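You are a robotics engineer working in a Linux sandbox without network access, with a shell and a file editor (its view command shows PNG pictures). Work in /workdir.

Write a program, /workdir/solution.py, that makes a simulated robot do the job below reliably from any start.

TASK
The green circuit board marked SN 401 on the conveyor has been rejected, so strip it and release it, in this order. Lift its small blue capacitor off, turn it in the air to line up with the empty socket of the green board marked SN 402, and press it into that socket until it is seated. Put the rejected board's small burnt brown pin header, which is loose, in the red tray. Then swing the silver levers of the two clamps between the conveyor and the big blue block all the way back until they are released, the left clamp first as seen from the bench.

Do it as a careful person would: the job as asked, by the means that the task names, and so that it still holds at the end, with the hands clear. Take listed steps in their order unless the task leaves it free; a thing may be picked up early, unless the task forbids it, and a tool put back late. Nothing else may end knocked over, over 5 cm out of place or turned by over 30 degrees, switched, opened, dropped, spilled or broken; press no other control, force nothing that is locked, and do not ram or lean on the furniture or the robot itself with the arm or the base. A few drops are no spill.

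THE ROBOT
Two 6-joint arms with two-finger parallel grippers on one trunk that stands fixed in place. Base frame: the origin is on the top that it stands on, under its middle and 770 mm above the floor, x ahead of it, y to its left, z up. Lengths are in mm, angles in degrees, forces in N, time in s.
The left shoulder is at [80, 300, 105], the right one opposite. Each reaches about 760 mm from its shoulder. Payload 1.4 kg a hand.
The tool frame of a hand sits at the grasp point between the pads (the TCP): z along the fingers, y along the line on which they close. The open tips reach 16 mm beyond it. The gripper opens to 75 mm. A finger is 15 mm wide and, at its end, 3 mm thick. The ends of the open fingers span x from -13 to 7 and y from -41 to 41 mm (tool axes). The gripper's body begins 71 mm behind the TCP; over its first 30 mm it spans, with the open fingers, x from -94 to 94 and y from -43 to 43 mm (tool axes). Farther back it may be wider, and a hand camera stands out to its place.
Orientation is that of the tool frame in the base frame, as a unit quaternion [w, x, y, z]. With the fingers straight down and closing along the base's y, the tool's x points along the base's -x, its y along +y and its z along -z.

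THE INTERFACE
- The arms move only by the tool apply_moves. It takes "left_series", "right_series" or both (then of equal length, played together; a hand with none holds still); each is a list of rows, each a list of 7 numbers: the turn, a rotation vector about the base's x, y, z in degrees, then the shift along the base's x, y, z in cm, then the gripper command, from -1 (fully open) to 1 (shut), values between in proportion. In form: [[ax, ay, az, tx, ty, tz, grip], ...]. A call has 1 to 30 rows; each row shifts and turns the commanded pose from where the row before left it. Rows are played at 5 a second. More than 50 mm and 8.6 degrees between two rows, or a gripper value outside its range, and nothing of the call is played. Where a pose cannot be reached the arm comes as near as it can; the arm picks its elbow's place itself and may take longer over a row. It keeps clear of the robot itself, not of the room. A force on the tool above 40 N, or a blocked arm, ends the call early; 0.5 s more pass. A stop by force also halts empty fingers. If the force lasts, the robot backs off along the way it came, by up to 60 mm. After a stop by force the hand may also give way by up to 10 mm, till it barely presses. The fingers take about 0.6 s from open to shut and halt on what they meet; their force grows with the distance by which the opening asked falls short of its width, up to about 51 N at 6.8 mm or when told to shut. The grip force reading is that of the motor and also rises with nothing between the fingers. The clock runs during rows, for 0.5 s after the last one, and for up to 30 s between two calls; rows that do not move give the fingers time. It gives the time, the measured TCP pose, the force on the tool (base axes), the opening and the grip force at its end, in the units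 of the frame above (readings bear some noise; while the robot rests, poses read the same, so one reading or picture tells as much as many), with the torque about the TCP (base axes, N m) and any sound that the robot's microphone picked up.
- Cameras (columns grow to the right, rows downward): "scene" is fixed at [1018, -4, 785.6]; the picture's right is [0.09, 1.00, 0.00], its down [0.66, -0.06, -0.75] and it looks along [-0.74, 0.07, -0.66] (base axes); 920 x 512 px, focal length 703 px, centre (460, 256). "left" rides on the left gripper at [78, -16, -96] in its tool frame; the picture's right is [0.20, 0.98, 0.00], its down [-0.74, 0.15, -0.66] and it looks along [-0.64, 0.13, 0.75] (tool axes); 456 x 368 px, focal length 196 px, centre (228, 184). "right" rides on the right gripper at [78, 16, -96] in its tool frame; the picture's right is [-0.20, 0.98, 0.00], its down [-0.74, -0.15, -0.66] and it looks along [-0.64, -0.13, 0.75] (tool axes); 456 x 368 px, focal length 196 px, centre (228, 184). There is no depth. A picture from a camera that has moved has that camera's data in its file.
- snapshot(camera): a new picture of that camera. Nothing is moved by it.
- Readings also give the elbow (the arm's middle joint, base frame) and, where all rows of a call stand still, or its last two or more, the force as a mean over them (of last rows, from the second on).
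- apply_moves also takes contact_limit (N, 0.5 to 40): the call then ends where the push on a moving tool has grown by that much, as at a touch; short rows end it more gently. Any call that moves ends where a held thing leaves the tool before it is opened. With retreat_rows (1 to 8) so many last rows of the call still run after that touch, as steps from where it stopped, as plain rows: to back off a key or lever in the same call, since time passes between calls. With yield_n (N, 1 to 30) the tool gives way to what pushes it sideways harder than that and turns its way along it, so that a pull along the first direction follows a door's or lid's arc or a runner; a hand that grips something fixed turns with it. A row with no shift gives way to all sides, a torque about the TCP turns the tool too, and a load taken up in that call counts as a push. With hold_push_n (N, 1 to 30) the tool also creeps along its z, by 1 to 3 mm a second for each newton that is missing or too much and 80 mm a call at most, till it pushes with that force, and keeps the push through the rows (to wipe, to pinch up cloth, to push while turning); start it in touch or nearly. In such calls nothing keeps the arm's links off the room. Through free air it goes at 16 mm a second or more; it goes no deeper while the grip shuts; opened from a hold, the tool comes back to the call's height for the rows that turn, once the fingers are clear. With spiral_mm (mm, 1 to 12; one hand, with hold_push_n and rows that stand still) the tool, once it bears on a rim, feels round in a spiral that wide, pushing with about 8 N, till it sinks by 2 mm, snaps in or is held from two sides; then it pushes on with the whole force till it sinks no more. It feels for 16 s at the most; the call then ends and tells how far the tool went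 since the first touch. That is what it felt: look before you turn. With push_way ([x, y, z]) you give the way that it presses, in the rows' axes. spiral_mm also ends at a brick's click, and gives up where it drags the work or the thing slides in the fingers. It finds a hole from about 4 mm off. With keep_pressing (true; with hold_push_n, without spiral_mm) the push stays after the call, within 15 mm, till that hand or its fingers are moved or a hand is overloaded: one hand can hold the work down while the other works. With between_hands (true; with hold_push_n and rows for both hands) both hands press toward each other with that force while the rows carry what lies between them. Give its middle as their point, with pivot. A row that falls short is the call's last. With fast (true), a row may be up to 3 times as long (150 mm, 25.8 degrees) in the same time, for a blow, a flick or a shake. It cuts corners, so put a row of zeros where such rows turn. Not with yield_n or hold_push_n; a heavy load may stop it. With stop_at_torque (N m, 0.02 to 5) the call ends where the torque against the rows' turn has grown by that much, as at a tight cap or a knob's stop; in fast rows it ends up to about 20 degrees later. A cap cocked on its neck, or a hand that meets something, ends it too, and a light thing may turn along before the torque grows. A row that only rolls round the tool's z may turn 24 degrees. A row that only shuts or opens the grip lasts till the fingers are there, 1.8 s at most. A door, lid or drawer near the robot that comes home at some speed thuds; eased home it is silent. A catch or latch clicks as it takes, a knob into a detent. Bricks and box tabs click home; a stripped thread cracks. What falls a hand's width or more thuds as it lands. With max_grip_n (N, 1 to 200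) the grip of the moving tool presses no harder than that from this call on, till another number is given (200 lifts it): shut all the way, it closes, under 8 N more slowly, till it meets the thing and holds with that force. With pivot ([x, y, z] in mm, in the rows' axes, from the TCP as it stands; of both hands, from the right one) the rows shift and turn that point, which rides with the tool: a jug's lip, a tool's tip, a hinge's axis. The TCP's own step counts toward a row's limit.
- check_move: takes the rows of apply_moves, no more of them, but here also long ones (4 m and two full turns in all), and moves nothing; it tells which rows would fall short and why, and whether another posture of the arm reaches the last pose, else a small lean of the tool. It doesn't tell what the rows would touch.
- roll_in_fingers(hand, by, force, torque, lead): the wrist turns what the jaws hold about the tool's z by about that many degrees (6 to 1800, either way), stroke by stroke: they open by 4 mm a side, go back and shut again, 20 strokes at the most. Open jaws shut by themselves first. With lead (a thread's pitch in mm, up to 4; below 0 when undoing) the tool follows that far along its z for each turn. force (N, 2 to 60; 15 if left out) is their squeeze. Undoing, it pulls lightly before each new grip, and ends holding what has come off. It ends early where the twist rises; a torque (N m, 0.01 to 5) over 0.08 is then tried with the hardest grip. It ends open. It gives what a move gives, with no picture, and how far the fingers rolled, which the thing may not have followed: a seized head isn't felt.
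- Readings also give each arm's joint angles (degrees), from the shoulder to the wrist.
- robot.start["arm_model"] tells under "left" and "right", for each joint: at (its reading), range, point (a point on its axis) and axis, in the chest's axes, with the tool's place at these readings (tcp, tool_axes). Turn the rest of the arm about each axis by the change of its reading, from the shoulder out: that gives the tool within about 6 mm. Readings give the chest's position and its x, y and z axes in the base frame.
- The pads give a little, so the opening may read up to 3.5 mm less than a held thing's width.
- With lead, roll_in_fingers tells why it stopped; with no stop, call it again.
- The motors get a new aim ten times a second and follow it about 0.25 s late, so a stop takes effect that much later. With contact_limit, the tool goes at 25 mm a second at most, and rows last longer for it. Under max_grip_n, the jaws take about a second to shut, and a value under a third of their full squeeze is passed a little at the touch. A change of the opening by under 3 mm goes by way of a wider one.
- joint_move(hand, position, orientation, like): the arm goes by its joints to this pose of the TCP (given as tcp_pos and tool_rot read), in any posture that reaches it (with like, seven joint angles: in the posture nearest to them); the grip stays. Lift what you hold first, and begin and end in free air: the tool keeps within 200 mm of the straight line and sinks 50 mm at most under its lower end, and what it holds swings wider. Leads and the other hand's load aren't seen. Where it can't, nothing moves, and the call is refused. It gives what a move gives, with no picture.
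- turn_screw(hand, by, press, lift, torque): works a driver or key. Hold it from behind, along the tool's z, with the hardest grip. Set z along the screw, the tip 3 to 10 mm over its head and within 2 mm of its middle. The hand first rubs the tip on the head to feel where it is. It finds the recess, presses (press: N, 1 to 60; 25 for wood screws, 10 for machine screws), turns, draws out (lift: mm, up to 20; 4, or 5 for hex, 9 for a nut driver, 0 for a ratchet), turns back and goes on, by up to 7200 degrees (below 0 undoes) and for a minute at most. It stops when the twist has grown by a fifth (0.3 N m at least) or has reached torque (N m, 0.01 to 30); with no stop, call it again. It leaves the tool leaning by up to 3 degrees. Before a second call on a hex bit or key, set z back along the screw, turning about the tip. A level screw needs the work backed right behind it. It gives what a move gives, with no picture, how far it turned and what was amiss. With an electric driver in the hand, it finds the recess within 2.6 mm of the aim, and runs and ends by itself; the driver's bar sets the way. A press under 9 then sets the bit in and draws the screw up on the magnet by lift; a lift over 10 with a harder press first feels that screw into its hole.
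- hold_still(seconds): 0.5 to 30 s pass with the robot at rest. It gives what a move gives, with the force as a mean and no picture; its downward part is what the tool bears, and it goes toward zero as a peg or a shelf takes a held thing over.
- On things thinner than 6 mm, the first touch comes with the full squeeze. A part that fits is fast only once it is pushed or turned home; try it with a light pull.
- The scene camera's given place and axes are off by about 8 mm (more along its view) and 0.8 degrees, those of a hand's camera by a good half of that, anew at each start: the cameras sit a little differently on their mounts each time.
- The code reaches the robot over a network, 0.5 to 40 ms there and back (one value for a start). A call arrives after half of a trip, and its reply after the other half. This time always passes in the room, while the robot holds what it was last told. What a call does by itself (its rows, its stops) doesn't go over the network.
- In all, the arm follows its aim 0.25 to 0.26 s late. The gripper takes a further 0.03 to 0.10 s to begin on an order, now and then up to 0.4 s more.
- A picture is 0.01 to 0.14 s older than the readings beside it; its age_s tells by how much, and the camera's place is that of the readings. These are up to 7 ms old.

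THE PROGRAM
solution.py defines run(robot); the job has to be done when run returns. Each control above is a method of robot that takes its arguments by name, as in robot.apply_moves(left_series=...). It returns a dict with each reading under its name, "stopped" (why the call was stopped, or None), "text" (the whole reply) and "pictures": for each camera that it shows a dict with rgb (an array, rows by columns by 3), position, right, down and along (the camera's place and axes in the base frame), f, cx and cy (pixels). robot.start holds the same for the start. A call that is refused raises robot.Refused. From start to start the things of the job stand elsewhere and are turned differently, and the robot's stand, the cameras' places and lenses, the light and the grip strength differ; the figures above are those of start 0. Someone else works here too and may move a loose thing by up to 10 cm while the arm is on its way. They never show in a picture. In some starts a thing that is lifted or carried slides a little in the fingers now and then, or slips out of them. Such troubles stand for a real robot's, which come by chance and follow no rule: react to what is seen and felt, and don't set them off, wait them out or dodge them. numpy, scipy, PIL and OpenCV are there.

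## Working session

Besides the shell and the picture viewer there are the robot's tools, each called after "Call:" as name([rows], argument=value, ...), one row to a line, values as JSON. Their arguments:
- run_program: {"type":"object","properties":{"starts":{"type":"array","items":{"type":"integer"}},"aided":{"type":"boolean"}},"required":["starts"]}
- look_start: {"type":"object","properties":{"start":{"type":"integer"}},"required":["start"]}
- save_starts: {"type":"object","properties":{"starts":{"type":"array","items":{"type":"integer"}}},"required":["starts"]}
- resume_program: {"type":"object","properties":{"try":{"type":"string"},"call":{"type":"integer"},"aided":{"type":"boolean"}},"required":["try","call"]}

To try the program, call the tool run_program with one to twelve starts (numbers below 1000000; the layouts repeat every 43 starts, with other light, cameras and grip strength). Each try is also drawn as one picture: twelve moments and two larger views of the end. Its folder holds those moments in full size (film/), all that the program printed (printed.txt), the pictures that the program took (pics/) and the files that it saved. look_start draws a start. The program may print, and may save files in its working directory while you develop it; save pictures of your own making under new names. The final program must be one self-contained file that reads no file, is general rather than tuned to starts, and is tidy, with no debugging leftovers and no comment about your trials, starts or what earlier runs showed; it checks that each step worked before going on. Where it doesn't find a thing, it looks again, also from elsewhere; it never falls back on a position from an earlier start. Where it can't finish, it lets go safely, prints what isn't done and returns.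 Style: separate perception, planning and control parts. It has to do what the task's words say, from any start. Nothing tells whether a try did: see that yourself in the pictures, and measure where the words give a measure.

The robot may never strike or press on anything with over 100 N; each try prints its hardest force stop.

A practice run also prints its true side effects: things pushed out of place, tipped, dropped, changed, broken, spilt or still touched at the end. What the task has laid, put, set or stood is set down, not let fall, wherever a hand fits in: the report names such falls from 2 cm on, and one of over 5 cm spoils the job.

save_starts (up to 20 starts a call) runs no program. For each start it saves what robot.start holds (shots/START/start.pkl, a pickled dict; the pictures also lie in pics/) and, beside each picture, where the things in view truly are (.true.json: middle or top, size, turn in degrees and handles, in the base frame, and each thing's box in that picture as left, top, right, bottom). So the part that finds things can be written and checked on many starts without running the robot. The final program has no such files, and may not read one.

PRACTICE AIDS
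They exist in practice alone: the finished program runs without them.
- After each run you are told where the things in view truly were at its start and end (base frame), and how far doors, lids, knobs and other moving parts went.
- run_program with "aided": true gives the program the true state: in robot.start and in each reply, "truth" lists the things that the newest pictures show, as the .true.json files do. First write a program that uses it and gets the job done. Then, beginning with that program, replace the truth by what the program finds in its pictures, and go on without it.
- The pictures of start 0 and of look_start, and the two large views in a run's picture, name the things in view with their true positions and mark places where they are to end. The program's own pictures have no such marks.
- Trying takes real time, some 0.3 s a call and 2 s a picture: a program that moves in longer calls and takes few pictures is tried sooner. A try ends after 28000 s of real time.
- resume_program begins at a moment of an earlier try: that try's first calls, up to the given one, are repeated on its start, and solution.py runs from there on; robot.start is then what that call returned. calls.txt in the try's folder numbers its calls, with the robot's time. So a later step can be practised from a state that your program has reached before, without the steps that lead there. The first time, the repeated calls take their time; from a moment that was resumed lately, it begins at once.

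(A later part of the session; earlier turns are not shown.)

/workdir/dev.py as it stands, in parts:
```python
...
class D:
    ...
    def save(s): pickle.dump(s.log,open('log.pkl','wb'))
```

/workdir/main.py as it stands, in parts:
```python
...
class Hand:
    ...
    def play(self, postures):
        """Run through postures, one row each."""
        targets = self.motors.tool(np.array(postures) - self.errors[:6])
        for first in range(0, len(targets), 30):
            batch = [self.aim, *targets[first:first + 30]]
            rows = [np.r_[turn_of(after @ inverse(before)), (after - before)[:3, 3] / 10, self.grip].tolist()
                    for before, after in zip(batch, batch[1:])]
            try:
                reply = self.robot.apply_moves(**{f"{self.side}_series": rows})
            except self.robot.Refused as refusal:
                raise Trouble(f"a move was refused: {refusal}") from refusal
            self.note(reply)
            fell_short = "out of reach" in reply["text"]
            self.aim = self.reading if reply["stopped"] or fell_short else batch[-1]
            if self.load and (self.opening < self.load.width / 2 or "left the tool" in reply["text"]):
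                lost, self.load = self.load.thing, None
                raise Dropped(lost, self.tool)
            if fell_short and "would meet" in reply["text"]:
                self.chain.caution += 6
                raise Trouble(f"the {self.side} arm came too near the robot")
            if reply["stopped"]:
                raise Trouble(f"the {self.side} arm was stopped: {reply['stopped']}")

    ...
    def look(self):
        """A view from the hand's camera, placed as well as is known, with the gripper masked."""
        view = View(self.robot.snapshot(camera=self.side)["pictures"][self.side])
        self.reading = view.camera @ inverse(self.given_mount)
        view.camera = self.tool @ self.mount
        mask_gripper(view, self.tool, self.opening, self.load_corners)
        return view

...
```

Call:
run_program(starts=[130,141,142,143,145,148,149,150,153,154,155,157])

```text
start 130: the program ran to its end; ended at 277 s after 139 calls; force stops 0; side effects: none; picture: runs/043_start130/film.png
truly, at the start (base frame, mm): blue capacitor middle [574.0, 24.0, 174.0], turned -48.0 degrees; board SN 402 socket top [282.0, 171.0, 2.0], turned -5.0 degrees; burnt pin header middle [545.0, 24.0, 162.0], turned -90.0 degrees; reject tray middle [248.0, -269.0, 16.0], turned -136.0 degrees; left swing clamp middle [644.0, 87.0, 199.0], turned to 58.0 degrees (shut 0.0, open 58.0); right swing clamp middle [644.0, -41.0, 198.0], turned to 58.0 degrees (shut 0.0, open 58.0); circuit board middle [282.0, 171.0, 4.0], turned -5.0 degrees; board carrier middle [574.0, -476.0, 156.0], turned -90.0 degrees; main switch middle [255.0, -545.0, 65.0], turned to 90.0 degrees (shut 0.0, open 90.0); left clamp piston middle [618.0, 92.0, 169.0], slid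 to 1.6 (shut 0.0, open 4.0); board carrier middle [574.0, 559.0, 156.0], turned -90.0 degrees; circuit board middle [574.0, 24.0, 159.0], turned -90.0 degrees; board carrier middle [574.0, 24.0, 156.0], turned -90.0 degrees; tester lid middle [200.0, 660.0, 94.0], turned to -0.0 degrees (shut 0.0, open 100.0); test button middle [48.0, 565.0, 65.0], slid to -0.0 (shut 0.0, open 3.0)
truly, at the end (base frame, mm): blue capacitor middle [287.0, 167.0, 13.0], turned -5.0 degrees; board SN 402 socket top [287.0, 168.0, 2.0], turned -5.0 degrees; burnt pin header middle [257.0, -283.0, 10.0], turned -134.0 degrees; reject tray middle [249.0, -271.0, 16.0], turned -136.0 degrees; left swing clamp middle [664.0, 101.0, 199.0], turned to 0.4 degrees (shut 0.0, open 58.0); right swing clamp middle [664.0, -27.0, 198.0], turned to 0.1 degrees (shut 0.0, open 58.0); tester lid middle [200.0, 660.0, 94.0], turned to -0.0 degrees (shut 0.0, open 100.0); main switch middle [255.0, -545.0, 65.0], turned to 90.0 degrees (shut 0.0, open 90.0); reverse button middle [245.0, -620.0, 60.0], slid to -0.0 (shut 0.0, open 3.0); test button middle [48.0, 565.0, 65.0], slid to -0.0 (shut 0.0, open 3.0); stop button middle [245.0, -680.0, 60.0], slid to -0.0 (shut 0.0, open 3.0); forward button middle [245.0, -740.0, 60.0], slid to -0.0 (shut 0.0, open 3.0); tester power switch middle [45.0, 750.0, 70.0], turned to 0.0 degrees (shut 0.0, open 90.0); measure button middle [7.0, -690.0, 41.0], slid to -0.0 (shut 0.0, open 3.0); emergency stop switch middle [265.0, -840.0, 79.0], slid to 0.0 (shut 0.0, open 8.0); board tester cord middle [207.0, 886.0, 10.0]
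truly, parts that move: left swing clamp turns from 0 (shut) to 58 (open) degrees: 58 at the start, 0.4 to 58 on the way, 0.4 at the end; right swing clamp turns from 0 (shut) to 58 (open) degrees: 58 at the start, -0 to 58 on the way, 0.1 at the end; main switch turns from 0 (shut) to 90 (open) degrees: 90 at the start, 90 to 90 on the way, 90 at the end; left clamp piston slides from 0 (shut) to 4 (open) mm: 1.6 at the start, -0 to 1.6 on the way, -0 at the end; tester lid turns from 0 (shut) to 100 (open) degrees: -0 at the start, -0 to -0 on the way, -0 at the end; test button slides from 0 (shut) to 3 (open) mm: -0 at the start, -0 to -0 on the way, -0 at the end; tester power switch turns from 0 (shut) to 90 (open) degrees: 0 at the start, 0 to 0 on the way, 0 at the end; right socket contact slides from 0 (shut) to 2 (open) mm: -0 at the start, -0 to -0 on the way, -0 at the end
Trying again: the burnt pin header is not where it was.
All steps are done.

start 141: the program ran to its end; ended at 255 s after 130 calls; force stops 0; side effects: none; picture: runs/043_start141/film.png
truly, at the start (base frame, mm): blue capacitor middle [574.0, 74.0, 174.0], turned -48.0 degrees; board SN 402 socket top [273.0, 132.0, 2.0], turned -22.0 degrees; burnt pin header middle [545.0, 74.0, 162.0], turned -90.0 degrees; reject tray middle [322.0, -235.0, 16.0], turned -52.0 degrees; left swing clamp middle [644.0, 137.0, 199.0], turned to 58.0 degrees (shut 0.0, open 58.0); right swing clamp middle [644.0, 9.0, 198.0], turned to 58.0 degrees (shut 0.0, open 58.0); board carrier middle [574.0, -426.0, 156.0], turned -90.0 degrees; lamp switch middle [330.0, -495.0, 65.0], turned to 0.0 degrees (shut 0.0, open 90.0); circuit board middle [273.0, 132.0, 4.0],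 turned -22.0 degrees; main switch middle [255.0, -495.0, 65.0], turned to 90.0 degrees (shut 0.0, open 90.0); left clamp piston middle [618.0, 142.0, 169.0], slid to 1.6 (shut 0.0, open 4.0); board carrier middle [574.0, 74.0, 156.0], turned -90.0 degrees; circuit board middle [574.0, 74.0, 159.0], turned -90.0 degrees; right clamp piston middle [618.0, 15.0, 169.0], slid to 1.6 (shut 0.0, open 4.0); board carrier middle [574.0, 609.0, 156.0], turned -90.0 degrees
truly, at the end (base frame, mm): blue capacitor middle [276.0, 125.0, 13.0], turned -23.0 degrees; board SN 402 socket top [276.0, 125.0, 2.0], turned -23.0 degrees; burnt pin header middle [322.0, -239.0, 10.0], turned -145.0 degrees; reject tray middle [322.0, -235.0, 16.0], turned -52.0 degrees; left swing clamp middle [664.0, 151.0, 199.0], turned to 0.1 degrees (shut 0.0, open 58.0); right swing clamp middle [664.0, 23.0, 198.0], turned to -0.0 degrees (shut 0.0, open 58.0); stop button middle [245.0, -630.0, 60.0], slid to -0.0 (shut 0.0, open 3.0); tester lid middle [200.0, 710.0, 94.0], turned to -0.0 degrees (shut 0.0, open 100.0); main switch middle [255.0, -495.0, 65.0], turned to 90.0 degrees (shut 0.0, open 90.0); forward button middle [245.0, -690.0, 60.0], slid to -0.0 (shut 0.0, open 3.0); test button middle [48.0, 615.0, 65.0], slid to -0.0 (shut 0.0, open 3.0); lamp switch middle [330.0, -495.0, 65.0], turned to 0.0 degrees (shut 0.0, open 90.0); emergency stop switch middle [265.0, -790.0, 79.0], slid to 0.0 (shut 0.0, open 8.0); tester power switch middle [45.0, 800.0, 70.0], turned to 0.0 degrees (shut 0.0, open 90.0); board carrier middle [574.0, 609.0, 156.0], turned -90.0 degrees; board carrier middle [574.0, -426.0, 156.0], turned -90.0 degrees
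truly, parts that move: left swing clamp turns from 0 (shut) to 58 (open) degrees: 58 at the start, 0.1 to 58 on the way, 0.1 at the end; right swing clamp turns from 0 (shut) to 58 (open) degrees: 58 at the start, -0 to 58 on the way, -0 at the end; lamp switch turns from 0 (shut) to 90 (open) degrees: 0 at the start, 0 to 0 on the way, 0 at the end; main switch turns from 0 (shut) to 90 (open) degrees: 90 at the start, 90 to 90 on the way, 90 at the end; left clamp piston slides from 0 (shut) to 4 (open) mm: 1.6 at the start, -0 to 1.6 on the way, -0 at the end; right clamp piston slides from 0 (shut) to 4 (open) mm: 1.6 at the start, -0 to 1.6 on the way, -0 at the end; tester lid turns from 0 (shut) to 100 (open) degrees: -0 at the start, -0 to -0 on the way, -0 at the end; tester power switch turns from 0 (shut) to 90 (open) degrees: 0 at the start, 0 to 0 on the way, 0 at the end
All steps are done.

start 142: the program ran to its end; ended at 301 s after 143 calls; force stops 0; side effects: none; picture: runs/043_start142/film.png
truly, at the start (base frame, mm): blue capacitor middle [524.0, 24.0, 174.0], turned -48.0 degrees; board SN 402 socket top [285.0, 193.0, 2.0], turned -92.0 degrees; burnt pin header middle [495.0, 24.0, 162.0], turned -90.0 degrees; reject tray middle [262.0, -76.0, 16.0], turned 41.0 degrees; left swing clamp middle [594.0, 87.0, 199.0], turned to 58.0 degrees (shut 0.0, open 58.0); right swing clamp middle [594.0, -41.0, 198.0], turned to 58.0 degrees (shut 0.0, open 58.0); circuit board middle [285.0, 193.0, 4.0], turned -92.0 degrees; board carrier middle [524.0, -476.0, 156.0], turned -90.0 degrees; small pin header middle [625.0, -408.0, 165.0], turned -115.0 degrees; small pin header middle [628.0, -432.0, 165.0], turned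 -68.0 degrees; lamp switch middle [280.0, -545.0, 65.0], turned to 0.0 degrees (shut 0.0, open 90.0); board carrier middle [524.0, 559.0, 156.0], turned -90.0 degrees; circuit board middle [524.0, 24.0, 159.0], turned -90.0 degrees; board carrier middle [524.0, 24.0, 156.0], turned -90.0 degrees; main switch middle [205.0, -545.0, 65.0], turned to 90.0 degrees (shut 0.0, open 90.0); reverse button middle [195.0, -620.0, 60.0], slid to -0.0 (shut 0.0, open 3.0)
truly, at the end (base frame, mm): blue capacitor middle [282.0, 187.0, 13.0], turned -91.0 degrees; board SN 402 socket top [281.0, 187.0, 2.0], turned -92.0 degrees; burnt pin header middle [266.0, -81.0, 10.0], turned -141.0 degrees; reject tray middle [262.0, -76.0, 16.0], turned 40.0 degrees; left swing clamp middle [614.0, 101.0, 199.0], turned to -0.0 degrees (shut 0.0, open 58.0); right swing clamp middle [614.0, -27.0, 198.0], turned to 0.3 degrees (shut 0.0, open 58.0); tester lid middle [150.0, 660.0, 94.0], turned to -0.0 degrees (shut 0.0, open 100.0); main switch middle [205.0, -545.0, 65.0], turned to 90.0 degrees (shut 0.0, open 90.0); reverse button middle [195.0, -620.0, 60.0], slid to -0.0 (shut 0.0, open 3.0); lamp switch middle [280.0, -545.0, 65.0], turned to 0.0 degrees (shut 0.0, open 90.0); stop button middle [195.0, -680.0, 60.0], slid to -0.0 (shut 0.0, open 3.0); forward button middle [195.0, -740.0, 60.0], slid to -0.0 (shut 0.0, open 3.0); test button middle [-2.0, 565.0, 65.0], slid to -0.0 (shut 0.0, open 3.0); emergency stop switch middle [215.0, -840.0, 79.0], slid to 0.0 (shut 0.0, open 8.0); tester power switch middle [-5.0, 750.0, 70.0], turned to 0.0 degrees (shut 0.0, open 90.0); board carrier middle [524.0, 559.0, 156.0], turned -90.0 degrees
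truly, parts that move: left swing clamp turns from 0 (shut) to 58 (open) degrees: 58 at the start, -0 to 58 on the way, -0 at the end; right swing clamp turns from 0 (shut) to 58 (open) degrees: 58 at the start, -0 to 58 on the way, 0.3 at the end; lamp switch turns from 0 (shut) to 90 (open) degrees: 0 at the start, 0 to 0 on the way, 0 at the end; main switch turns from 0 (shut) to 90 (open) degrees: 90 at the start, 90 to 90 on the way, 90 at the end; reverse button slides from 0 (shut) to 3 (open) mm: -0 at the start, -0 to -0 on the way, -0 at the end; tester lid turns from 0 (shut) to 100 (open) degrees: -0 at the start, -0 to -0 on the way, -0 at the end; tester power switch turns from 0 (shut) to 90 (open) degrees: 0 at the start, 0 to 0 on the way, 0 at the end; measure button slides from 0 (shut) to 3 (open) mm: -0 at the start, -0 to -0 on the way, -0 at the end
All steps are done.

start 143: the program ran to its end; ended at 282 s after 138 calls; force stops 0; side effects: none; picture: runs/043_start143/film.png
truly, at the start (base frame, mm): blue capacitor middle [574.0, 74.0, 174.0], turned -48.0 degrees; board SN 402 socket top [306.0, 130.0, 2.0], turned -18.0 degrees; burnt pin header middle [545.0, 74.0, 162.0], turned -90.0 degrees; reject tray middle [305.0, -181.0, 16.0], turned -20.0 degrees; left swing clamp middle [644.0, 137.0, 199.0], turned to 58.0 degrees (shut 0.0, open 58.0); right swing clamp middle [644.0, 9.0, 198.0], turned to 58.0 degrees (shut 0.0, open 58.0); board carrier middle [574.0, -426.0, 156.0], turned -90.0 degrees; lamp switch middle [330.0, -495.0, 65.0], turned to 0.0 degrees (shut 0.0, open 90.0); circuit board middle [306.0, 130.0, 4.0], turned -18.0 degrees; left clamp piston middle [618.0, 142.0, 169.0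], slid to 1.6 (shut 0.0, open 4.0); board carrier middle [574.0, 74.0, 156.0], turned -90.0 degrees; circuit board middle [574.0, 74.0, 159.0], turned -90.0 degrees; board carrier middle [574.0, 609.0, 156.0], turned -90.0 degrees
truly, at the end (base frame, mm): blue capacitor middle [312.0, 123.0, 13.0], turned -19.0 degrees; board SN 402 socket top [312.0, 123.0, 2.0], turned -19.0 degrees; burnt pin header middle [307.0, -179.0, 10.0], turned 163.0 degrees; reject tray middle [305.0, -181.0, 16.0], turned -20.0 degrees; left swing clamp middle [664.0, 151.0, 199.0], turned to 0.2 degrees (shut 0.0, open 58.0); right swing clamp middle [664.0, 23.0, 198.0], turned to 0.5 degrees (shut 0.0, open 58.0); tester lid middle [200.0, 710.0, 94.0], turned to -0.0 degrees (shut 0.0, open 100.0); stop button middle [245.0, -630.0, 60.0], slid to -0.0 (shut 0.0, open 3.0); test button middle [48.0, 615.0, 65.0], slid to -0.0 (shut 0.0, open 3.0); forward button middle [245.0, -690.0, 60.0], slid to -0.0 (shut 0.0, open 3.0); lamp switch middle [330.0, -495.0, 65.0], turned to 0.0 degrees (shut 0.0, open 90.0); emergency stop switch middle [265.0, -790.0, 79.0], slid to 0.0 (shut 0.0, open 8.0); board carrier middle [574.0, 609.0, 156.0], turned -90.0 degrees; board carrier middle [574.0, -426.0, 156.0], turned -90.0 degrees; board tester cord middle [207.0, 936.0, 10.0]
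truly, parts that move: left swing clamp turns from 0 (shut) to 58 (open) degrees: 58 at the start, 0.2 to 58 on the way, 0.2 at the end; right swing clamp turns from 0 (shut) to 58 (open) degrees: 58 at the start, 0.5 to 58 on the way, 0.5 at the end; lamp switch turns from 0 (shut) to 90 (open) degrees: 0 at the start, 0 to 0 on the way, 0 at the end; left clamp piston slides from 0 (shut) to 4 (open) mm: 1.6 at the start, -0 to 1.6 on the way, -0 at the end; tester lid turns from 0 (shut) to 100 (open) degrees: -0 at the start, -0 to -0 on the way, -0 at the end; test button slides from 0 (shut) to 3 (open) mm: -0 at the start, -0 to -0 on the way, -0 at the end; reverse button slides from 0 (shut) to 3 (open) mm: -0 at the start, -0 to -0 on the way, -0 at the end; stop button slides from 0 (shut) to 3 (open) mm: -0 at the start, -0 to -0 on the way, -0 at the end
All steps are done.

start 145: the program ran to its end; ended at 276 s after 133 calls; force stops 0; side effects: none; picture: runs/043_start145/film.png
truly, at the start (base frame, mm): blue capacitor middle [574.0, 74.0, 174.0], turned -48.0 degrees; board SN 402 socket top [311.0, 144.0, 2.0], turned 51.0 degrees; burnt pin header middle [545.0, 74.0, 162.0], turned -90.0 degrees; reject tray middle [272.0, -114.0, 16.0], turned -122.0 degrees; left swing clamp middle [644.0, 137.0, 199.0], turned to 58.0 degrees (shut 0.0, open 58.0); right swing clamp middle [644.0, 9.0, 198.0], turned to 58.0 degrees (shut 0.0, open 58.0); board carrier middle [574.0, -426.0, 156.0], turned -90.0 degrees; circuit board middle [311.0, 144.0, 4.0], turned 51.0 degrees; main switch middle [255.0, -495.0, 65.0], turned to 90.0 degrees (shut 0.0, open 90.0); left clamp piston middle [618.0, 142.0, 169.0], slid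 to 1.6 (shut 0.0, open 4.0); small pin header middle [675.0, -358.0, 165.0], turned -115.0 degrees; board carrier middle [574.0, 74.0, 156.0], turned -90.0 degrees; circuit board middle [574.0, 74.0, 159.0], turned -90.0 degrees; small pin header middle [678.0, -382.0, 165.0], turned -68.0 degrees; small pin header middle [681.0, -406.0, 165.0], turned -71.0 degrees; small pin header middle [675.0, -430.0, 165.0], turned -74.0 degrees
truly, at the end (base frame, mm): blue capacitor middle [316.0, 149.0, 13.0], turned 51.0 degrees; board SN 402 socket top [315.0, 150.0, 2.0], turned 51.0 degrees; burnt pin header middle [274.0, -118.0, 10.0], turned -122.0 degrees; reject tray middle [272.0, -114.0, 16.0], turned -122.0 degrees; left swing clamp middle [664.0, 151.0, 199.0], turned to 0.0 degrees (shut 0.0, open 58.0); right swing clamp middle [664.0, 23.0, 198.0], turned to -0.0 degrees (shut 0.0, open 58.0); reverse button middle [245.0, -570.0, 60.0], slid to -0.0 (shut 0.0, open 3.0); stop button middle [245.0, -630.0, 60.0], slid to -0.0 (shut 0.0, open 3.0); main switch middle [255.0, -495.0, 65.0], turned to 90.0 degrees (shut 0.0, open 90.0); forward button middle [245.0, -690.0, 60.0], slid to -0.0 (shut 0.0, open 3.0); lamp switch middle [330.0, -495.0, 65.0], turned to 0.0 degrees (shut 0.0, open 90.0); emergency stop switch middle [265.0, -790.0, 79.0], slid to 0.0 (shut 0.0, open 8.0); measure button middle [7.0, -640.0, 41.0], slid to -0.0 (shut 0.0, open 3.0); board carrier middle [574.0, -426.0, 156.0], turned -90.0 degrees
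truly, parts that move: left swing clamp turns from 0 (shut) to 58 (open) degrees: 58 at the start, 0 to 58 on the way, 0 at the end; right swing clamp turns from 0 (shut) to 58 (open) degrees: 58 at the start, -0 to 58 on the way, -0 at the end; main switch turns from 0 (shut) to 90 (open) degrees: 90 at the start, 90 to 90 on the way, 90 at the end; left clamp piston slides from 0 (shut) to 4 (open) mm: 1.6 at the start, -0 to 1.6 on the way, -0 at the end; measure button slides from 0 (shut) to 3 (open) mm: -0 at the start, -0 to -0 on the way, -0 at the end; emergency stop switch slides from 0 (shut) to 8 (open) mm: 0 at the start, 0 to 0 on the way, 0 at the end; reverse button slides from 0 (shut) to 3 (open) mm: -0 at the start, -0 to -0 on the way, -0 at the end; stop button slides from 0 (shut) to 3 (open) mm: -0 at the start, -0 to -0 on the way, -0 at the end
All steps are done.

start 148: the program ran to its end; ended at 442 s after 187 calls; force stops 0; side effects: none; picture: runs/043_start148/film.png
truly, at the start (base frame, mm): blue capacitor middle [524.0, 74.0, 174.0], turned -48.0 degrees; board SN 402 socket top [249.0, 73.0, 2.0], turned 77.0 degrees; burnt pin header middle [495.0, 74.0, 162.0], turned -90.0 degrees; reject tray middle [260.0, -129.0, 16.0], turned 54.0 degrees; left swing clamp middle [594.0, 137.0, 199.0], turned to 58.0 degrees (shut 0.0, open 58.0); right swing clamp middle [594.0, 9.0, 198.0], turned to 58.0 degrees (shut 0.0, open 58.0); board carrier middle [524.0, -426.0, 156.0], turned -90.0 degrees; left clamp piston middle [568.0, 142.0, 169.0], slid to 1.6 (shut 0.0, open 4.0); lamp switch middle [280.0, -495.0, 65.0], turned to 0.0 degrees (shut 0.0, open 90.0); circuit board middle [524.0, 74.0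, 159.0], turned -90.0 degrees; board carrier middle [524.0, 74.0, 156.0], turned -90.0 degrees; main switch middle [205.0, -495.0, 65.0], turned to 90.0 degrees (shut 0.0, open 90.0); circuit board middle [249.0, 73.0, 4.0], turned 77.0 degrees; right clamp piston middle [568.0, 15.0, 169.0], slid to 1.6 (shut 0.0, open 4.0); board carrier middle [524.0, 609.0, 156.0], turned -90.0 degrees
truly, at the end (base frame, mm): board SN 402 socket top [249.0, 73.0, 2.0], turned 77.0 degrees; burnt pin header middle [495.0, 74.0, 162.0], turned -90.0 degrees; reject tray middle [260.0, -129.0, 16.0], turned 54.0 degrees; left swing clamp middle [594.0, 137.0, 199.0], turned to 58.0 degrees (shut 0.0, open 58.0); right swing clamp middle [594.0, 9.0, 198.0], turned to 58.0 degrees (shut 0.0, open 58.0); stop button middle [195.0, -630.0, 60.0], slid to -0.0 (shut 0.0, open 3.0); main switch middle [205.0, -495.0, 65.0], turned to 90.0 degrees (shut 0.0, open 90.0); tester lid middle [150.0, 710.0, 94.0], turned to -0.0 degrees (shut 0.0, open 100.0); lamp switch middle [280.0, -495.0, 65.0], turned to 0.0 degrees (shut 0.0, open 90.0); forward button middle [195.0, -690.0, 60.0], slid to -0.0 (shut 0.0, open 3.0); test button middle [-2.0, 615.0, 65.0], slid to -0.0 (shut 0.0, open 3.0); emergency stop switch middle [215.0, -790.0, 79.0], slid to 0.0 (shut 0.0, open 8.0); tester power switch middle [-5.0, 800.0, 70.0], turned to 0.0 degrees (shut 0.0, open 90.0); board carrier middle [524.0, 609.0, 156.0], turned -90.0 degrees; board carrier middle [524.0, -426.0, 156.0], turned -90.0 degrees; board tester cord middle [157.0, 936.0, 10.0]
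truly, parts that move: left swing clamp turns from 0 (shut) to 58 (open) degrees: 58 at the start, 58 to 58 on the way, 58 at the end; right swing clamp turns from 0 (shut) to 58 (open) degrees: 58 at the start, 58 to 58 on the way, 58 at the end; left clamp piston slides from 0 (shut) to 4 (open) mm: 1.6 at the start, 1.6 to 1.6 on the way, 1.6 at the end; lamp switch turns from 0 (shut) to 90 (open) degrees: 0 at the start, 0 to 0 on the way, 0 at the end; main switch turns from 0 (shut) to 90 (open) degrees: 90 at the start, 90 to 90 on the way, 90 at the end; right clamp piston slides from 0 (shut) to 4 (open) mm: 1.6 at the start, 1.6 to 1.6 on the way, 1.6 at the end; tester lid turns from 0 (shut) to 100 (open) degrees: -0 at the start, -0 to -0 on the way, -0 at the end; tester power switch turns from 0 (shut) to 90 (open) degrees: 0 at the start, 0 to 0 on the way, 0 at the end
Trying again: the capacitor has left the fingers.
Trying again: the capacitor was not found.
Trying again: the capacitor was not found.
Could not seat the capacitor in SN 402: the capacitor was not found.
Not done: seat the capacitor in SN 402; put the header in the red tray; release the left clamp; release the right clamp.

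start 149: the program ran to its end; ended at 333 s after 148 calls; force stops 0; side effects: none; picture: runs/043_start149/film.png
truly, at the start (base frame, mm): blue capacitor middle [574.0, 24.0, 174.0], turned -48.0 degrees; board SN 402 socket top [253.0, 262.0, 2.0], turned 3.0 degrees; burnt pin header middle [545.0, 24.0, 162.0], turned -90.0 degrees; reject tray middle [271.0, 36.0, 16.0], turned -97.0 degrees; left swing clamp middle [644.0, 87.0, 199.0], turned to 58.0 degrees (shut 0.0, open 58.0); right swing clamp middle [644.0, -41.0, 198.0], turned to 58.0 degrees (shut 0.0, open 58.0); circuit board middle [253.0, 262.0, 4.0], turned 3.0 degrees; board carrier middle [574.0, -476.0, 156.0], turned -90.0 degrees; lamp switch middle [330.0, -545.0, 65.0], turned to 0.0 degrees (shut 0.0, open 90.0); main switch middle [255.0, -545.0, 65.0], turned to 90.0 degrees (shut 0.0, open 90.0); small pin header middle [675.0, -408.0, 165.0], turned -115.0 degrees; left clamp piston middle [618.0, 92.0, 169.0], slid to 1.6 (shut 0.0, open 4.0); small pin header middle [678.0, -432.0, 165.0], turned -68.0 degrees; board carrier middle [574.0, 559.0, 156.0], turned -90.0 degrees; circuit board middle [574.0, 24.0, 159.0], turned -90.0 degrees; board carrier middle [574.0, 24.0, 156.0], turned -90.0 degrees
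truly, at the end (base frame, mm): blue capacitor middle [258.0, 258.0, 13.0], turned 2.0 degrees; board SN 402 socket top [258.0, 257.0, 2.0], turned 2.0 degrees; burnt pin header middle [276.0, 36.0, 10.0], turned -95.0 degrees; reject tray middle [271.0, 36.0, 16.0], turned -97.0 degrees; left swing clamp middle [664.0, 101.0, 199.0], turned to -0.0 degrees (shut 0.0, open 58.0); right swing clamp middle [664.0, -27.0, 198.0], turned to 0.0 degrees (shut 0.0, open 58.0); tester lid middle [200.0, 660.0, 94.0], turned to -0.0 degrees (shut 0.0, open 100.0); main switch middle [255.0, -545.0, 65.0], turned to 90.0 degrees (shut 0.0, open 90.0); reverse button middle [245.0, -620.0, 60.0], slid to -0.0 (shut 0.0, open 3.0); test button middle [48.0, 565.0, 65.0], slid to -0.0 (shut 0.0, open 3.0); stop button middle [245.0, -680.0, 60.0], slid to -0.0 (shut 0.0, open 3.0); lamp switch middle [330.0, -545.0, 65.0], turned to 0.0 degrees (shut 0.0, open 90.0); forward button middle [245.0, -740.0, 60.0], slid to -0.0 (shut 0.0, open 3.0); tester power switch middle [45.0, 750.0, 70.0], turned to 0.0 degrees (shut 0.0, open 90.0); measure button middle [7.0, -690.0, 41.0], slid to -0.0 (shut 0.0, open 3.0); emergency stop switch middle [265.0, -840.0, 79.0], slid to 0.0 (shut 0.0, open 8.0)
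truly, parts that move: left swing clamp turns from 0 (shut) to 58 (open) degrees: 58 at the start, -0 to 58 on the way, -0 at the end; right swing clamp turns from 0 (shut) to 58 (open) degrees: 58 at the start, -0 to 58 on the way, 0 at the end; lamp switch turns from 0 (shut) to 90 (open) degrees: 0 at the start, 0 to 0 on the way, 0 at the end; main switch turns from 0 (shut) to 90 (open) degrees: 90 at the start, 90 to 90 on the way, 90 at the end; left clamp piston slides from 0 (shut) to 4 (open) mm: 1.6 at the start, -0 to 1.6 on the way, -0 at the end; tester lid turns from 0 (shut) to 100 (open) degrees: -0 at the start, -0 to -0 on the way, -0 at the end; test button slides from 0 (shut) to 3 (open) mm: -0 at the start, -0 to -0 on the way, -0 at the end; tester power switch turns from 0 (shut) to 90 (open) degrees: 0 at the start, 0 to 0 on the way, 0 at the end
All steps are done.

start 150: the program ran to its end; ended at 510 s after 263 calls; force stops 0; side effects: none; picture: runs/043_start150/film.png
truly, at the start (base frame, mm): blue capacitor middle [524.0, 124.0, 174.0], turned -48.0 degrees; board SN 402 socket top [238.0, 210.0, 2.0], turned 165.0 degrees; burnt pin header middle [495.0, 124.0, 162.0], turned -90.0 degrees; reject tray middle [218.0, -137.0, 16.0], turned 22.0 degrees; left swing clamp middle [594.0, 187.0, 199.0], turned to 58.0 degrees (shut 0.0, open 58.0); right swing clamp middle [594.0, 59.0, 198.0], turned to 58.0 degrees (shut 0.0, open 58.0); board carrier middle [524.0, -376.0, 156.0], turned -90.0 degrees; board carrier middle [524.0, 124.0, 156.0], turned -90.0 degrees; circuit board middle [524.0, 124.0, 159.0], turned -90.0 degrees; circuit board middle [238.0, 210.0, 4.0], turned 165.0 degrees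; board carrier middle [524.0, 659.0, 156.0], turned -90.0 degrees
truly, at the end (base frame, mm): blue capacitor middle [241.0, 206.0, 13.0], turned -16.0 degrees; board SN 402 socket top [240.0, 205.0, 2.0], turned 163.0 degrees; burnt pin header middle [214.0, -134.0, 9.0], turned -159.0 degrees; reject tray middle [218.0, -137.0, 16.0], turned 22.0 degrees; left swing clamp middle [614.0, 201.0, 199.0], turned to -0.0 degrees (shut 0.0, open 58.0); right swing clamp middle [614.0, 73.0, 198.0], turned to -0.0 degrees (shut 0.0, open 58.0); emergency stop switch middle [215.0, -740.0, 79.0], slid to 0.0 (shut 0.0, open 8.0); tester lid middle [150.0, 760.0, 94.0], turned to -0.0 degrees (shut 0.0, open 100.0); test button middle [-2.0, 665.0, 65.0], slid to -0.0 (shut 0.0, open 3.0); board carrier middle [524.0, 659.0, 156.0], turned -90.0 degrees; tester power switch middle [-5.0, 850.0, 70.0], turned to 0.0 degrees (shut 0.0, open 90.0); board carrier middle [524.0, -376.0, 156.0], turned -90.0 degrees; circuit board middle [240.0, 205.0, 4.0], turned 163.0 degrees
truly, parts that move: left swing clamp turns from 0 (shut) to 58 (open) degrees: 58 at the start, 0 to 58 on the way, -0 at the end; right swing clamp turns from 0 (shut) to 58 (open) degrees: 58 at the start, -0 to 58 on the way, -0 at the end; tester lid turns from 0 (shut) to 100 (open) degrees: -0 at the start, -0 to -0 on the way, -0 at the end; test button slides from 0 (shut) to 3 (open) mm: -0 at the start, -0 to -0 on the way, -0 at the end; tester power switch turns from 0 (shut) to 90 (open) degrees: 0 at the start, 0 to 0 on the way, 0 at the end; left socket contact slides from 0 (shut) to 2 (open) mm: -0 at the start, -0 to -0 on the way, -0 at the end; stop button slides from 0 (shut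) to 3 (open) mm: -0 at the start, -0 to -0 on the way, -0 at the end; reverse button slides from 0 (shut) to 3 (open) mm: -0 at the start, -0 to -0 on the way, -0 at the end
Trying again: the burnt pin header has left the fingers.
All steps are done.

start 153: the program ran to its end; ended at 575 s after 295 calls; force stops 0; side effects: none; picture: runs/043_start153/film.png
truly, at the start (base frame, mm): blue capacitor middle [524.0, 74.0, 174.0], turned -48.0 degrees; board SN 402 socket top [285.0, 16.0, 2.0], turned -53.0 degrees; burnt pin header middle [495.0, 74.0, 162.0], turned -90.0 degrees; reject tray middle [267.0, -216.0, 16.0], turned 2.0 degrees; left swing clamp middle [594.0, 137.0, 199.0], turned to 58.0 degrees (shut 0.0, open 58.0); right swing clamp middle [594.0, 9.0, 198.0], turned to 58.0 degrees (shut 0.0, open 58.0); board carrier middle [524.0, -426.0, 156.0], turned -90.0 degrees; left clamp piston middle [568.0, 142.0, 169.0], slid to 1.6 (shut 0.0, open 4.0); small pin header middle [625.0, -358.0, 165.0], turned -115.0 degrees; lamp switch middle [280.0, -495.0, 65.0], turned to 0.0 degrees (shut 0.0, open 90.0); small pin header middle [628.0, -382.0, 165.0], turned -68.0 degrees; circuit board middle [524.0, 74.0, 159.0], turned -90.0 degrees; board carrier middle [524.0, 74.0, 156.0], turned -90.0 degrees; small pin header middle [631.0, -406.0, 165.0], turned -71.0 degrees; small pin header middle [654.0, -362.0, 165.0], turned -77.0 degrees; small pin header middle [657.0, -386.0, 165.0], turned -80.0 degrees
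truly, at the end (base frame, mm): blue capacitor middle [292.0, 12.0, 13.0], turned -52.0 degrees; board SN 402 socket top [292.0, 12.0, 2.0], turned -52.0 degrees; burnt pin header middle [264.0, -225.0, 10.0], turned -178.0 degrees; reject tray middle [268.0, -217.0, 16.0], turned 2.0 degrees; left swing clamp middle [614.0, 151.0, 199.0], turned to -0.0 degrees (shut 0.0, open 58.0); right swing clamp middle [614.0, 23.0, 198.0], turned to 0.0 degrees (shut 0.0, open 58.0); reverse button middle [195.0, -570.0, 60.0], slid to -0.0 (shut 0.0, open 3.0); main switch middle [205.0, -495.0, 65.0], turned to 90.0 degrees (shut 0.0, open 90.0); stop button middle [195.0, -630.0, 60.0], slid to -0.0 (shut 0.0, open 3.0); lamp switch middle [280.0, -495.0, 65.0], turned to 0.0 degrees (shut 0.0, open 90.0); forward button middle [195.0, -690.0, 60.0], slid to -0.0 (shut 0.0, open 3.0); emergency stop switch middle [215.0, -790.0, 79.0], slid to 0.0 (shut 0.0, open 8.0); board carrier middle [524.0, -426.0, 156.0], turned -90.0 degrees
truly, parts that move: left swing clamp turns from 0 (shut) to 58 (open) degrees: 58 at the start, -0 to 58 on the way, -0 at the end; right swing clamp turns from 0 (shut) to 58 (open) degrees: 58 at the start, -0 to 58 on the way, 0 at the end; left clamp piston slides from 0 (shut) to 4 (open) mm: 1.6 at the start, -0 to 1.6 on the way, -0 at the end; lamp switch turns from 0 (shut) to 90 (open) degrees: 0 at the start, 0 to 0 on the way, 0 at the end; main switch turns from 0 (shut) to 90 (open) degrees: 90 at the start, 90 to 90 on the way, 90 at the end; forward button slides from 0 (shut) to 3 (open) mm: -0 at the start, -0 to -0 on the way, -0 at the end; emergency stop switch slides from 0 (shut) to 8 (open) mm: 0 at the start, 0 to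 0 on the way, 0 at the end; reverse button slides from 0 (shut) to 3 (open) mm: -0 at the start, -0 to -0 on the way, -0 at the end
Trying again: the left hand does not get where it should.
Trying again: the fingers did not get hold of the left lever.
All steps are done.

start 154: the program ran to its end; ended at 326 s after 150 calls; force stops 0; side effects: none; picture: runs/043_start154/film.png
truly, at the start (base frame, mm): blue capacitor middle [524.0, 74.0, 174.0], turned -48.0 degrees; board SN 402 socket top [266.0, 27.0, 2.0], turned 163.0 degrees; burnt pin header middle [495.0, 74.0, 162.0], turned -90.0 degrees; reject tray middle [249.0, -150.0, 16.0], turned -101.0 degrees; left swing clamp middle [594.0, 137.0, 199.0], turned to 58.0 degrees (shut 0.0, open 58.0); right swing clamp middle [594.0, 9.0, 198.0], turned to 58.0 degrees (shut 0.0, open 58.0); board carrier middle [524.0, -426.0, 156.0], turned -90.0 degrees; left clamp piston middle [568.0, 142.0, 169.0], slid to 1.6 (shut 0.0, open 4.0); small pin header middle [625.0, -358.0, 165.0], turned -115.0 degrees; lamp switch middle [280.0, -495.0, 65.0], turned to 0.0 degrees (shut 0.0, open 90.0); small pin header middle [628.0, -382.0, 165.0], turned -68.0 degrees; circuit board middle [524.0, 74.0, 159.0], turned -90.0 degrees; board carrier middle [524.0, 74.0, 156.0], turned -90.0 degrees; small pin header middle [631.0, -406.0, 165.0], turned -71.0 degrees; small pin header middle [625.0, -430.0, 165.0], turned -74.0 degrees; small pin header middle [654.0, -362.0, 165.0], turned -77.0 degrees
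truly, at the end (base frame, mm): blue capacitor middle [269.0, 21.0, 13.0], turned -18.0 degrees; board SN 402 socket top [269.0, 21.0, 2.0], turned 162.0 degrees; burnt pin header middle [251.0, -152.0, 10.0], turned -93.0 degrees; reject tray middle [249.0, -150.0, 16.0], turned -101.0 degrees; left swing clamp middle [614.0, 151.0, 199.0], turned to -0.0 degrees (shut 0.0, open 58.0); right swing clamp middle [614.0, 23.0, 198.0], turned to -0.0 degrees (shut 0.0, open 58.0); reverse button middle [195.0, -570.0, 60.0], slid to -0.0 (shut 0.0, open 3.0); main switch middle [205.0, -495.0, 65.0], turned to 90.0 degrees (shut 0.0, open 90.0); stop button middle [195.0, -630.0, 60.0], slid to -0.0 (shut 0.0, open 3.0); lamp switch middle [280.0, -495.0, 65.0], turned to 0.0 degrees (shut 0.0, open 90.0); forward button middle [195.0, -690.0, 60.0], slid to -0.0 (shut 0.0, open 3.0); emergency stop switch middle [215.0, -790.0, 79.0], slid to 0.0 (shut 0.0, open 8.0); measure button middle [-43.0, -640.0, 41.0], slid to -0.0 (shut 0.0, open 3.0); board carrier middle [524.0, -426.0, 156.0], turned -90.0 degrees
truly, parts that move: left swing clamp turns from 0 (shut) to 58 (open) degrees: 58 at the start, 0 to 58 on the way, -0 at the end; right swing clamp turns from 0 (shut) to 58 (open) degrees: 58 at the start, -0 to 58 on the way, -0 at the end; left clamp piston slides from 0 (shut) to 4 (open) mm: 1.6 at the start, -0 to 1.6 on the way, -0 at the end; lamp switch turns from 0 (shut) to 90 (open) degrees: 0 at the start, 0 to 0 on the way, 0 at the end; main switch turns from 0 (shut) to 90 (open) degrees: 90 at the start, 90 to 90 on the way, 90 at the end; reverse button slides from 0 (shut) to 3 (open) mm: -0 at the start, -0 to -0 on the way, -0 at the end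; stop button slides from 0 (shut) to 3 (open) mm: -0 at the start, -0 to -0 on the way, -0 at the end; forward button slides from 0 (shut) to 3 (open) mm: -0 at the start, -0 to -0 on the way, -0 at the end
Trying again: the left arm was stopped: stopped in row 23 (left hand): the held thing left the tool; the commanded pose is now the measured one.
All steps are done.

start 155: the program ran to its end; ended at 268 s after 133 calls; force stops 0; side effects: none; picture: runs/043_start155/film.png
truly, at the start (base frame, mm): blue capacitor middle [524.0, 124.0, 174.0], turned -48.0 degrees; board SN 402 socket top [282.0, 85.0, 2.0], turned 170.0 degrees; burnt pin header middle [495.0, 124.0, 162.0], turned -90.0 degrees; reject tray middle [285.0, -171.0, 16.0], turned 122.0 degrees; left swing clamp middle [594.0, 187.0, 199.0], turned to 58.0 degrees (shut 0.0, open 58.0); right swing clamp middle [594.0, 59.0, 198.0], turned to 58.0 degrees (shut 0.0, open 58.0); board carrier middle [524.0, -376.0, 156.0], turned -90.0 degrees; lamp switch middle [280.0, -445.0, 65.0], turned to 0.0 degrees (shut 0.0, open 90.0); left clamp piston middle [568.0, 192.0, 169.0], slid to 1.6 (shut 0.0, open 4.0); board carrier middle [524.0, 124.0, 156.0], turned -90.0 degrees; circuit board middle [524.0, 124.0, 159.0], turned -90.0 degrees; main switch middle [205.0, -445.0, 65.0], turned to 90.0 degrees (shut 0.0, open 90.0); circuit board middle [282.0, 85.0, 4.0], turned 170.0 degrees; right clamp piston middle [568.0, 65.0, 169.0], slid to 1.6 (shut 0.0, open 4.0); board carrier middle [524.0, 659.0, 156.0], turned -90.0 degrees
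truly, at the end (base frame, mm): blue capacitor middle [287.0, 79.0, 13.0], turned -11.0 degrees; board SN 402 socket top [287.0, 79.0, 2.0], turned 169.0 degrees; burnt pin header middle [283.0, -173.0, 10.0], turned 155.0 degrees; reject tray middle [285.0, -171.0, 16.0], turned 123.0 degrees; left swing clamp middle [614.0, 201.0, 199.0], turned to -0.0 degrees (shut 0.0, open 58.0); right swing clamp middle [614.0, 73.0, 198.0], turned to -0.0 degrees (shut 0.0, open 58.0); forward button middle [195.0, -640.0, 60.0], slid to -0.0 (shut 0.0, open 3.0); main switch middle [205.0, -445.0, 65.0], turned to 90.0 degrees (shut 0.0, open 90.0); lamp switch middle [280.0, -445.0, 65.0], turned to 0.0 degrees (shut 0.0, open 90.0); emergency stop switch middle [215.0, -740.0, 79.0], slid to 0.0 (shut 0.0, open 8.0); tester lid middle [150.0, 760.0, 94.0], turned to -0.0 degrees (shut 0.0, open 100.0); test button middle [-2.0, 665.0, 65.0], slid to -0.0 (shut 0.0, open 3.0); board carrier middle [524.0, 659.0, 156.0], turned -90.0 degrees; tester power switch middle [-5.0, 850.0, 70.0], turned to 0.0 degrees (shut 0.0, open 90.0); board carrier middle [524.0, -376.0, 156.0], turned -90.0 degrees
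truly, parts that move: left swing clamp turns from 0 (shut) to 58 (open) degrees: 58 at the start, -0 to 58 on the way, -0 at the end; right swing clamp turns from 0 (shut) to 58 (open) degrees: 58 at the start, 0 to 58 on the way, -0 at the end; lamp switch turns from 0 (shut) to 90 (open) degrees: 0 at the start, 0 to 0 on the way, 0 at the end; left clamp piston slides from 0 (shut) to 4 (open) mm: 1.6 at the start, -0 to 1.6 on the way, -0 at the end; main switch turns from 0 (shut) to 90 (open) degrees: 90 at the start, 90 to 90 on the way, 90 at the end; right clamp piston slides from 0 (shut) to 4 (open) mm: 1.6 at the start, -0 to 1.6 on the way, -0 at the end; tester lid turns from 0 (shut) to 100 (open) degrees: -0 at the start, -0 to -0 on the way, -0 at the end; tester power switch turns from 0 (shut) to 90 (open) degrees: 0 at the start, 0 to 0 on the way, 0 at the end
All steps are done.

start 157: the program ran to its end; ended at 281 s after 137 calls; force stops 0; side effects: none; picture: runs/043_start157/film.png
truly, at the start (base frame, mm): blue capacitor middle [524.0, 74.0, 174.0], turned -48.0 degrees; board SN 402 socket top [255.0, -29.0, 2.0], turned 39.0 degrees; burnt pin header middle [495.0, 74.0, 162.0], turned -90.0 degrees; reject tray middle [281.0, -308.0, 16.0], turned 169.0 degrees; left swing clamp middle [594.0, 137.0, 199.0], turned to 58.0 degrees (shut 0.0, open 58.0); right swing clamp middle [594.0, 9.0, 198.0], turned to 58.0 degrees (shut 0.0, open 58.0); board carrier middle [524.0, -426.0, 156.0], turned -90.0 degrees; left clamp piston middle [568.0, 142.0, 169.0], slid to 1.6 (shut 0.0, open 4.0); small pin header middle [625.0, -358.0, 165.0], turned -115.0 degrees; lamp switch middle [280.0, -495.0,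 65.0], turned to 0.0 degrees (shut 0.0, open 90.0); small pin header middle [628.0, -382.0, 165.0], turned -68.0 degrees; circuit board middle [524.0, 74.0, 159.0], turned -90.0 degrees; board carrier middle [524.0, 74.0, 156.0], turned -90.0 degrees; small pin header middle [631.0, -406.0, 165.0], turned -71.0 degrees; small pin header middle [625.0, -430.0, 165.0], turned -74.0 degrees; small pin header middle [654.0, -362.0, 165.0], turned -77.0 degrees
truly, at the end (base frame, mm): blue capacitor middle [250.0, -30.0, 13.0], turned -142.0 degrees; board SN 402 socket top [250.0, -30.0, 2.0], turned 38.0 degrees; burnt pin header middle [285.0, -296.0, 10.0], turned -163.0 degrees; reject tray middle [280.0, -309.0, 16.0], turned 169.0 degrees; left swing clamp middle [614.0, 151.0, 199.0], turned to 0.0 degrees (shut 0.0, open 58.0); right swing clamp middle [614.0, 23.0, 198.0], turned to -0.0 degrees (shut 0.0, open 58.0); reverse button middle [195.0, -570.0, 60.0], slid to -0.0 (shut 0.0, open 3.0); stop button middle [195.0, -630.0, 60.0], slid to -0.0 (shut 0.0, open 3.0); main switch middle [205.0, -495.0, 65.0], turned to 90.0 degrees (shut 0.0, open 90.0); lamp switch middle [280.0, -495.0, 65.0], turned to 0.0 degrees (shut 0.0, open 90.0); forward button middle [195.0, -690.0, 60.0], slid to -0.0 (shut 0.0, open 3.0); emergency stop switch middle [215.0, -790.0, 79.0], slid to 0.0 (shut 0.0, open 8.0); measure button middle [-43.0, -640.0, 41.0], slid to -0.0 (shut 0.0, open 3.0); board carrier middle [524.0, -426.0, 156.0], turned -90.0 degrees
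truly, parts that move: left swing clamp turns from 0 (shut) to 58 (open) degrees: 58 at the start, 0 to 58 on the way, 0 at the end; right swing clamp turns from 0 (shut) to 58 (open) degrees: 58 at the start, 0 to 58 on the way, -0 at the end; left clamp piston slides from 0 (shut) to 4 (open) mm: 1.6 at the start, -0 to 1.6 on the way, -0 at the end; lamp switch turns from 0 (shut) to 90 (open) degrees: 0 at the start, 0 to 0 on the way, 0 at the end; main switch turns from 0 (shut) to 90 (open) degrees: 90 at the start, 90 to 90 on the way, 90 at the end; reverse button slides from 0 (shut) to 3 (open) mm: -0 at the start, -0 to -0 on the way, -0 at the end; forward button slides from 0 (shut) to 3 (open) mm: -0 at the start, -0 to -0 on the way, -0 at the end; measure button slides from 0 (shut) to 3 (open) mm: -0 at the start, -0 to -0 on the way, -0 at the end
All steps are done.
```

```bash
cd /workdir; head -44 runs/043_start148/calls.txt | tr '\n' ';' | sed 's/apply_moves/mv/g; s/snapshot/snap/g'; echo; python3 -c "
from PIL import Image, ImageDraw
import os, json
d='runs/043_start148/pics/'
names=sorted([n for n in os.listdir(d) if n.endswith('png')], key=lambda n:int(n.split('_')[0]))
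print(names[:30])
names=[n for n in names if int(n.split('_')[0])>=20][:9]
W=Image.new('RGB',(456*3,368*3))
for i,n in enumerate(names):
    im=Image.open(d+n).convert('RGB').resize((456,368)); ImageDraw.Draw(im).text((4,4),n,fill=(255,255,0)); W.paste(im,(456*(i%3),368*(i//3)))
W.save('/tmp/c148.png')"
```

```text
1 5.6 s mv;2 10.6 s mv;3 10.6 s snap;4 18.4 s mv;5 23.6 s mv;6 23.6 s snap;7 26.3 s mv;8 26.3 s snap;9 32.1 s mv;10 32.1 s snap;11 35.0 s mv;12 35.0 s snap;13 38.4 s mv;14 38.4 s snap;15 42.1 s mv;16 44.1 s mv;17 44.1 s snap;18 48.3 s mv;19 48.3 s snap;20 52.1 s mv;21 53.0 s mv;22 53.0 s snap;23 60.3 s mv;24 64.6 s mv;25 68.7 s mv;26 68.7 s snap;27 72.7 s mv;28 72.7 s snap;29 77.4 s mv;30 77.5 s snap;31 82.5 s mv;32 82.5 s snap;33 88.3 s mv;34 88.4 s snap;35 91.9 s mv;36 91.9 s snap;37 95.9 s mv;38 96.0 s snap;39 98.9 s mv;40 98.9 s snap;41 102.6 s mv;42 102.6 s snap;43 105.4 s mv;44 105.4 s snap;
['000_scene.png', '000_left.png', '000_right.png', '004_scene.png', '009_left.png', '011_left.png', '014_left.png', '016_left.png', '019_left.png', '023_left.png', '025_left.png', '029_left.png', '035_left.png', '037_left.png', '040_left.png', '043_scene.png', '046_left.png', '048_left.png', '051_left.png', '053_left.png', '056_left.png', '058_left.png', '061_left.png', '063_left.png', '066_left.png', '068_left.png', '071_left.png', '073_left.png', '078_right.png', '081_right.png']
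```

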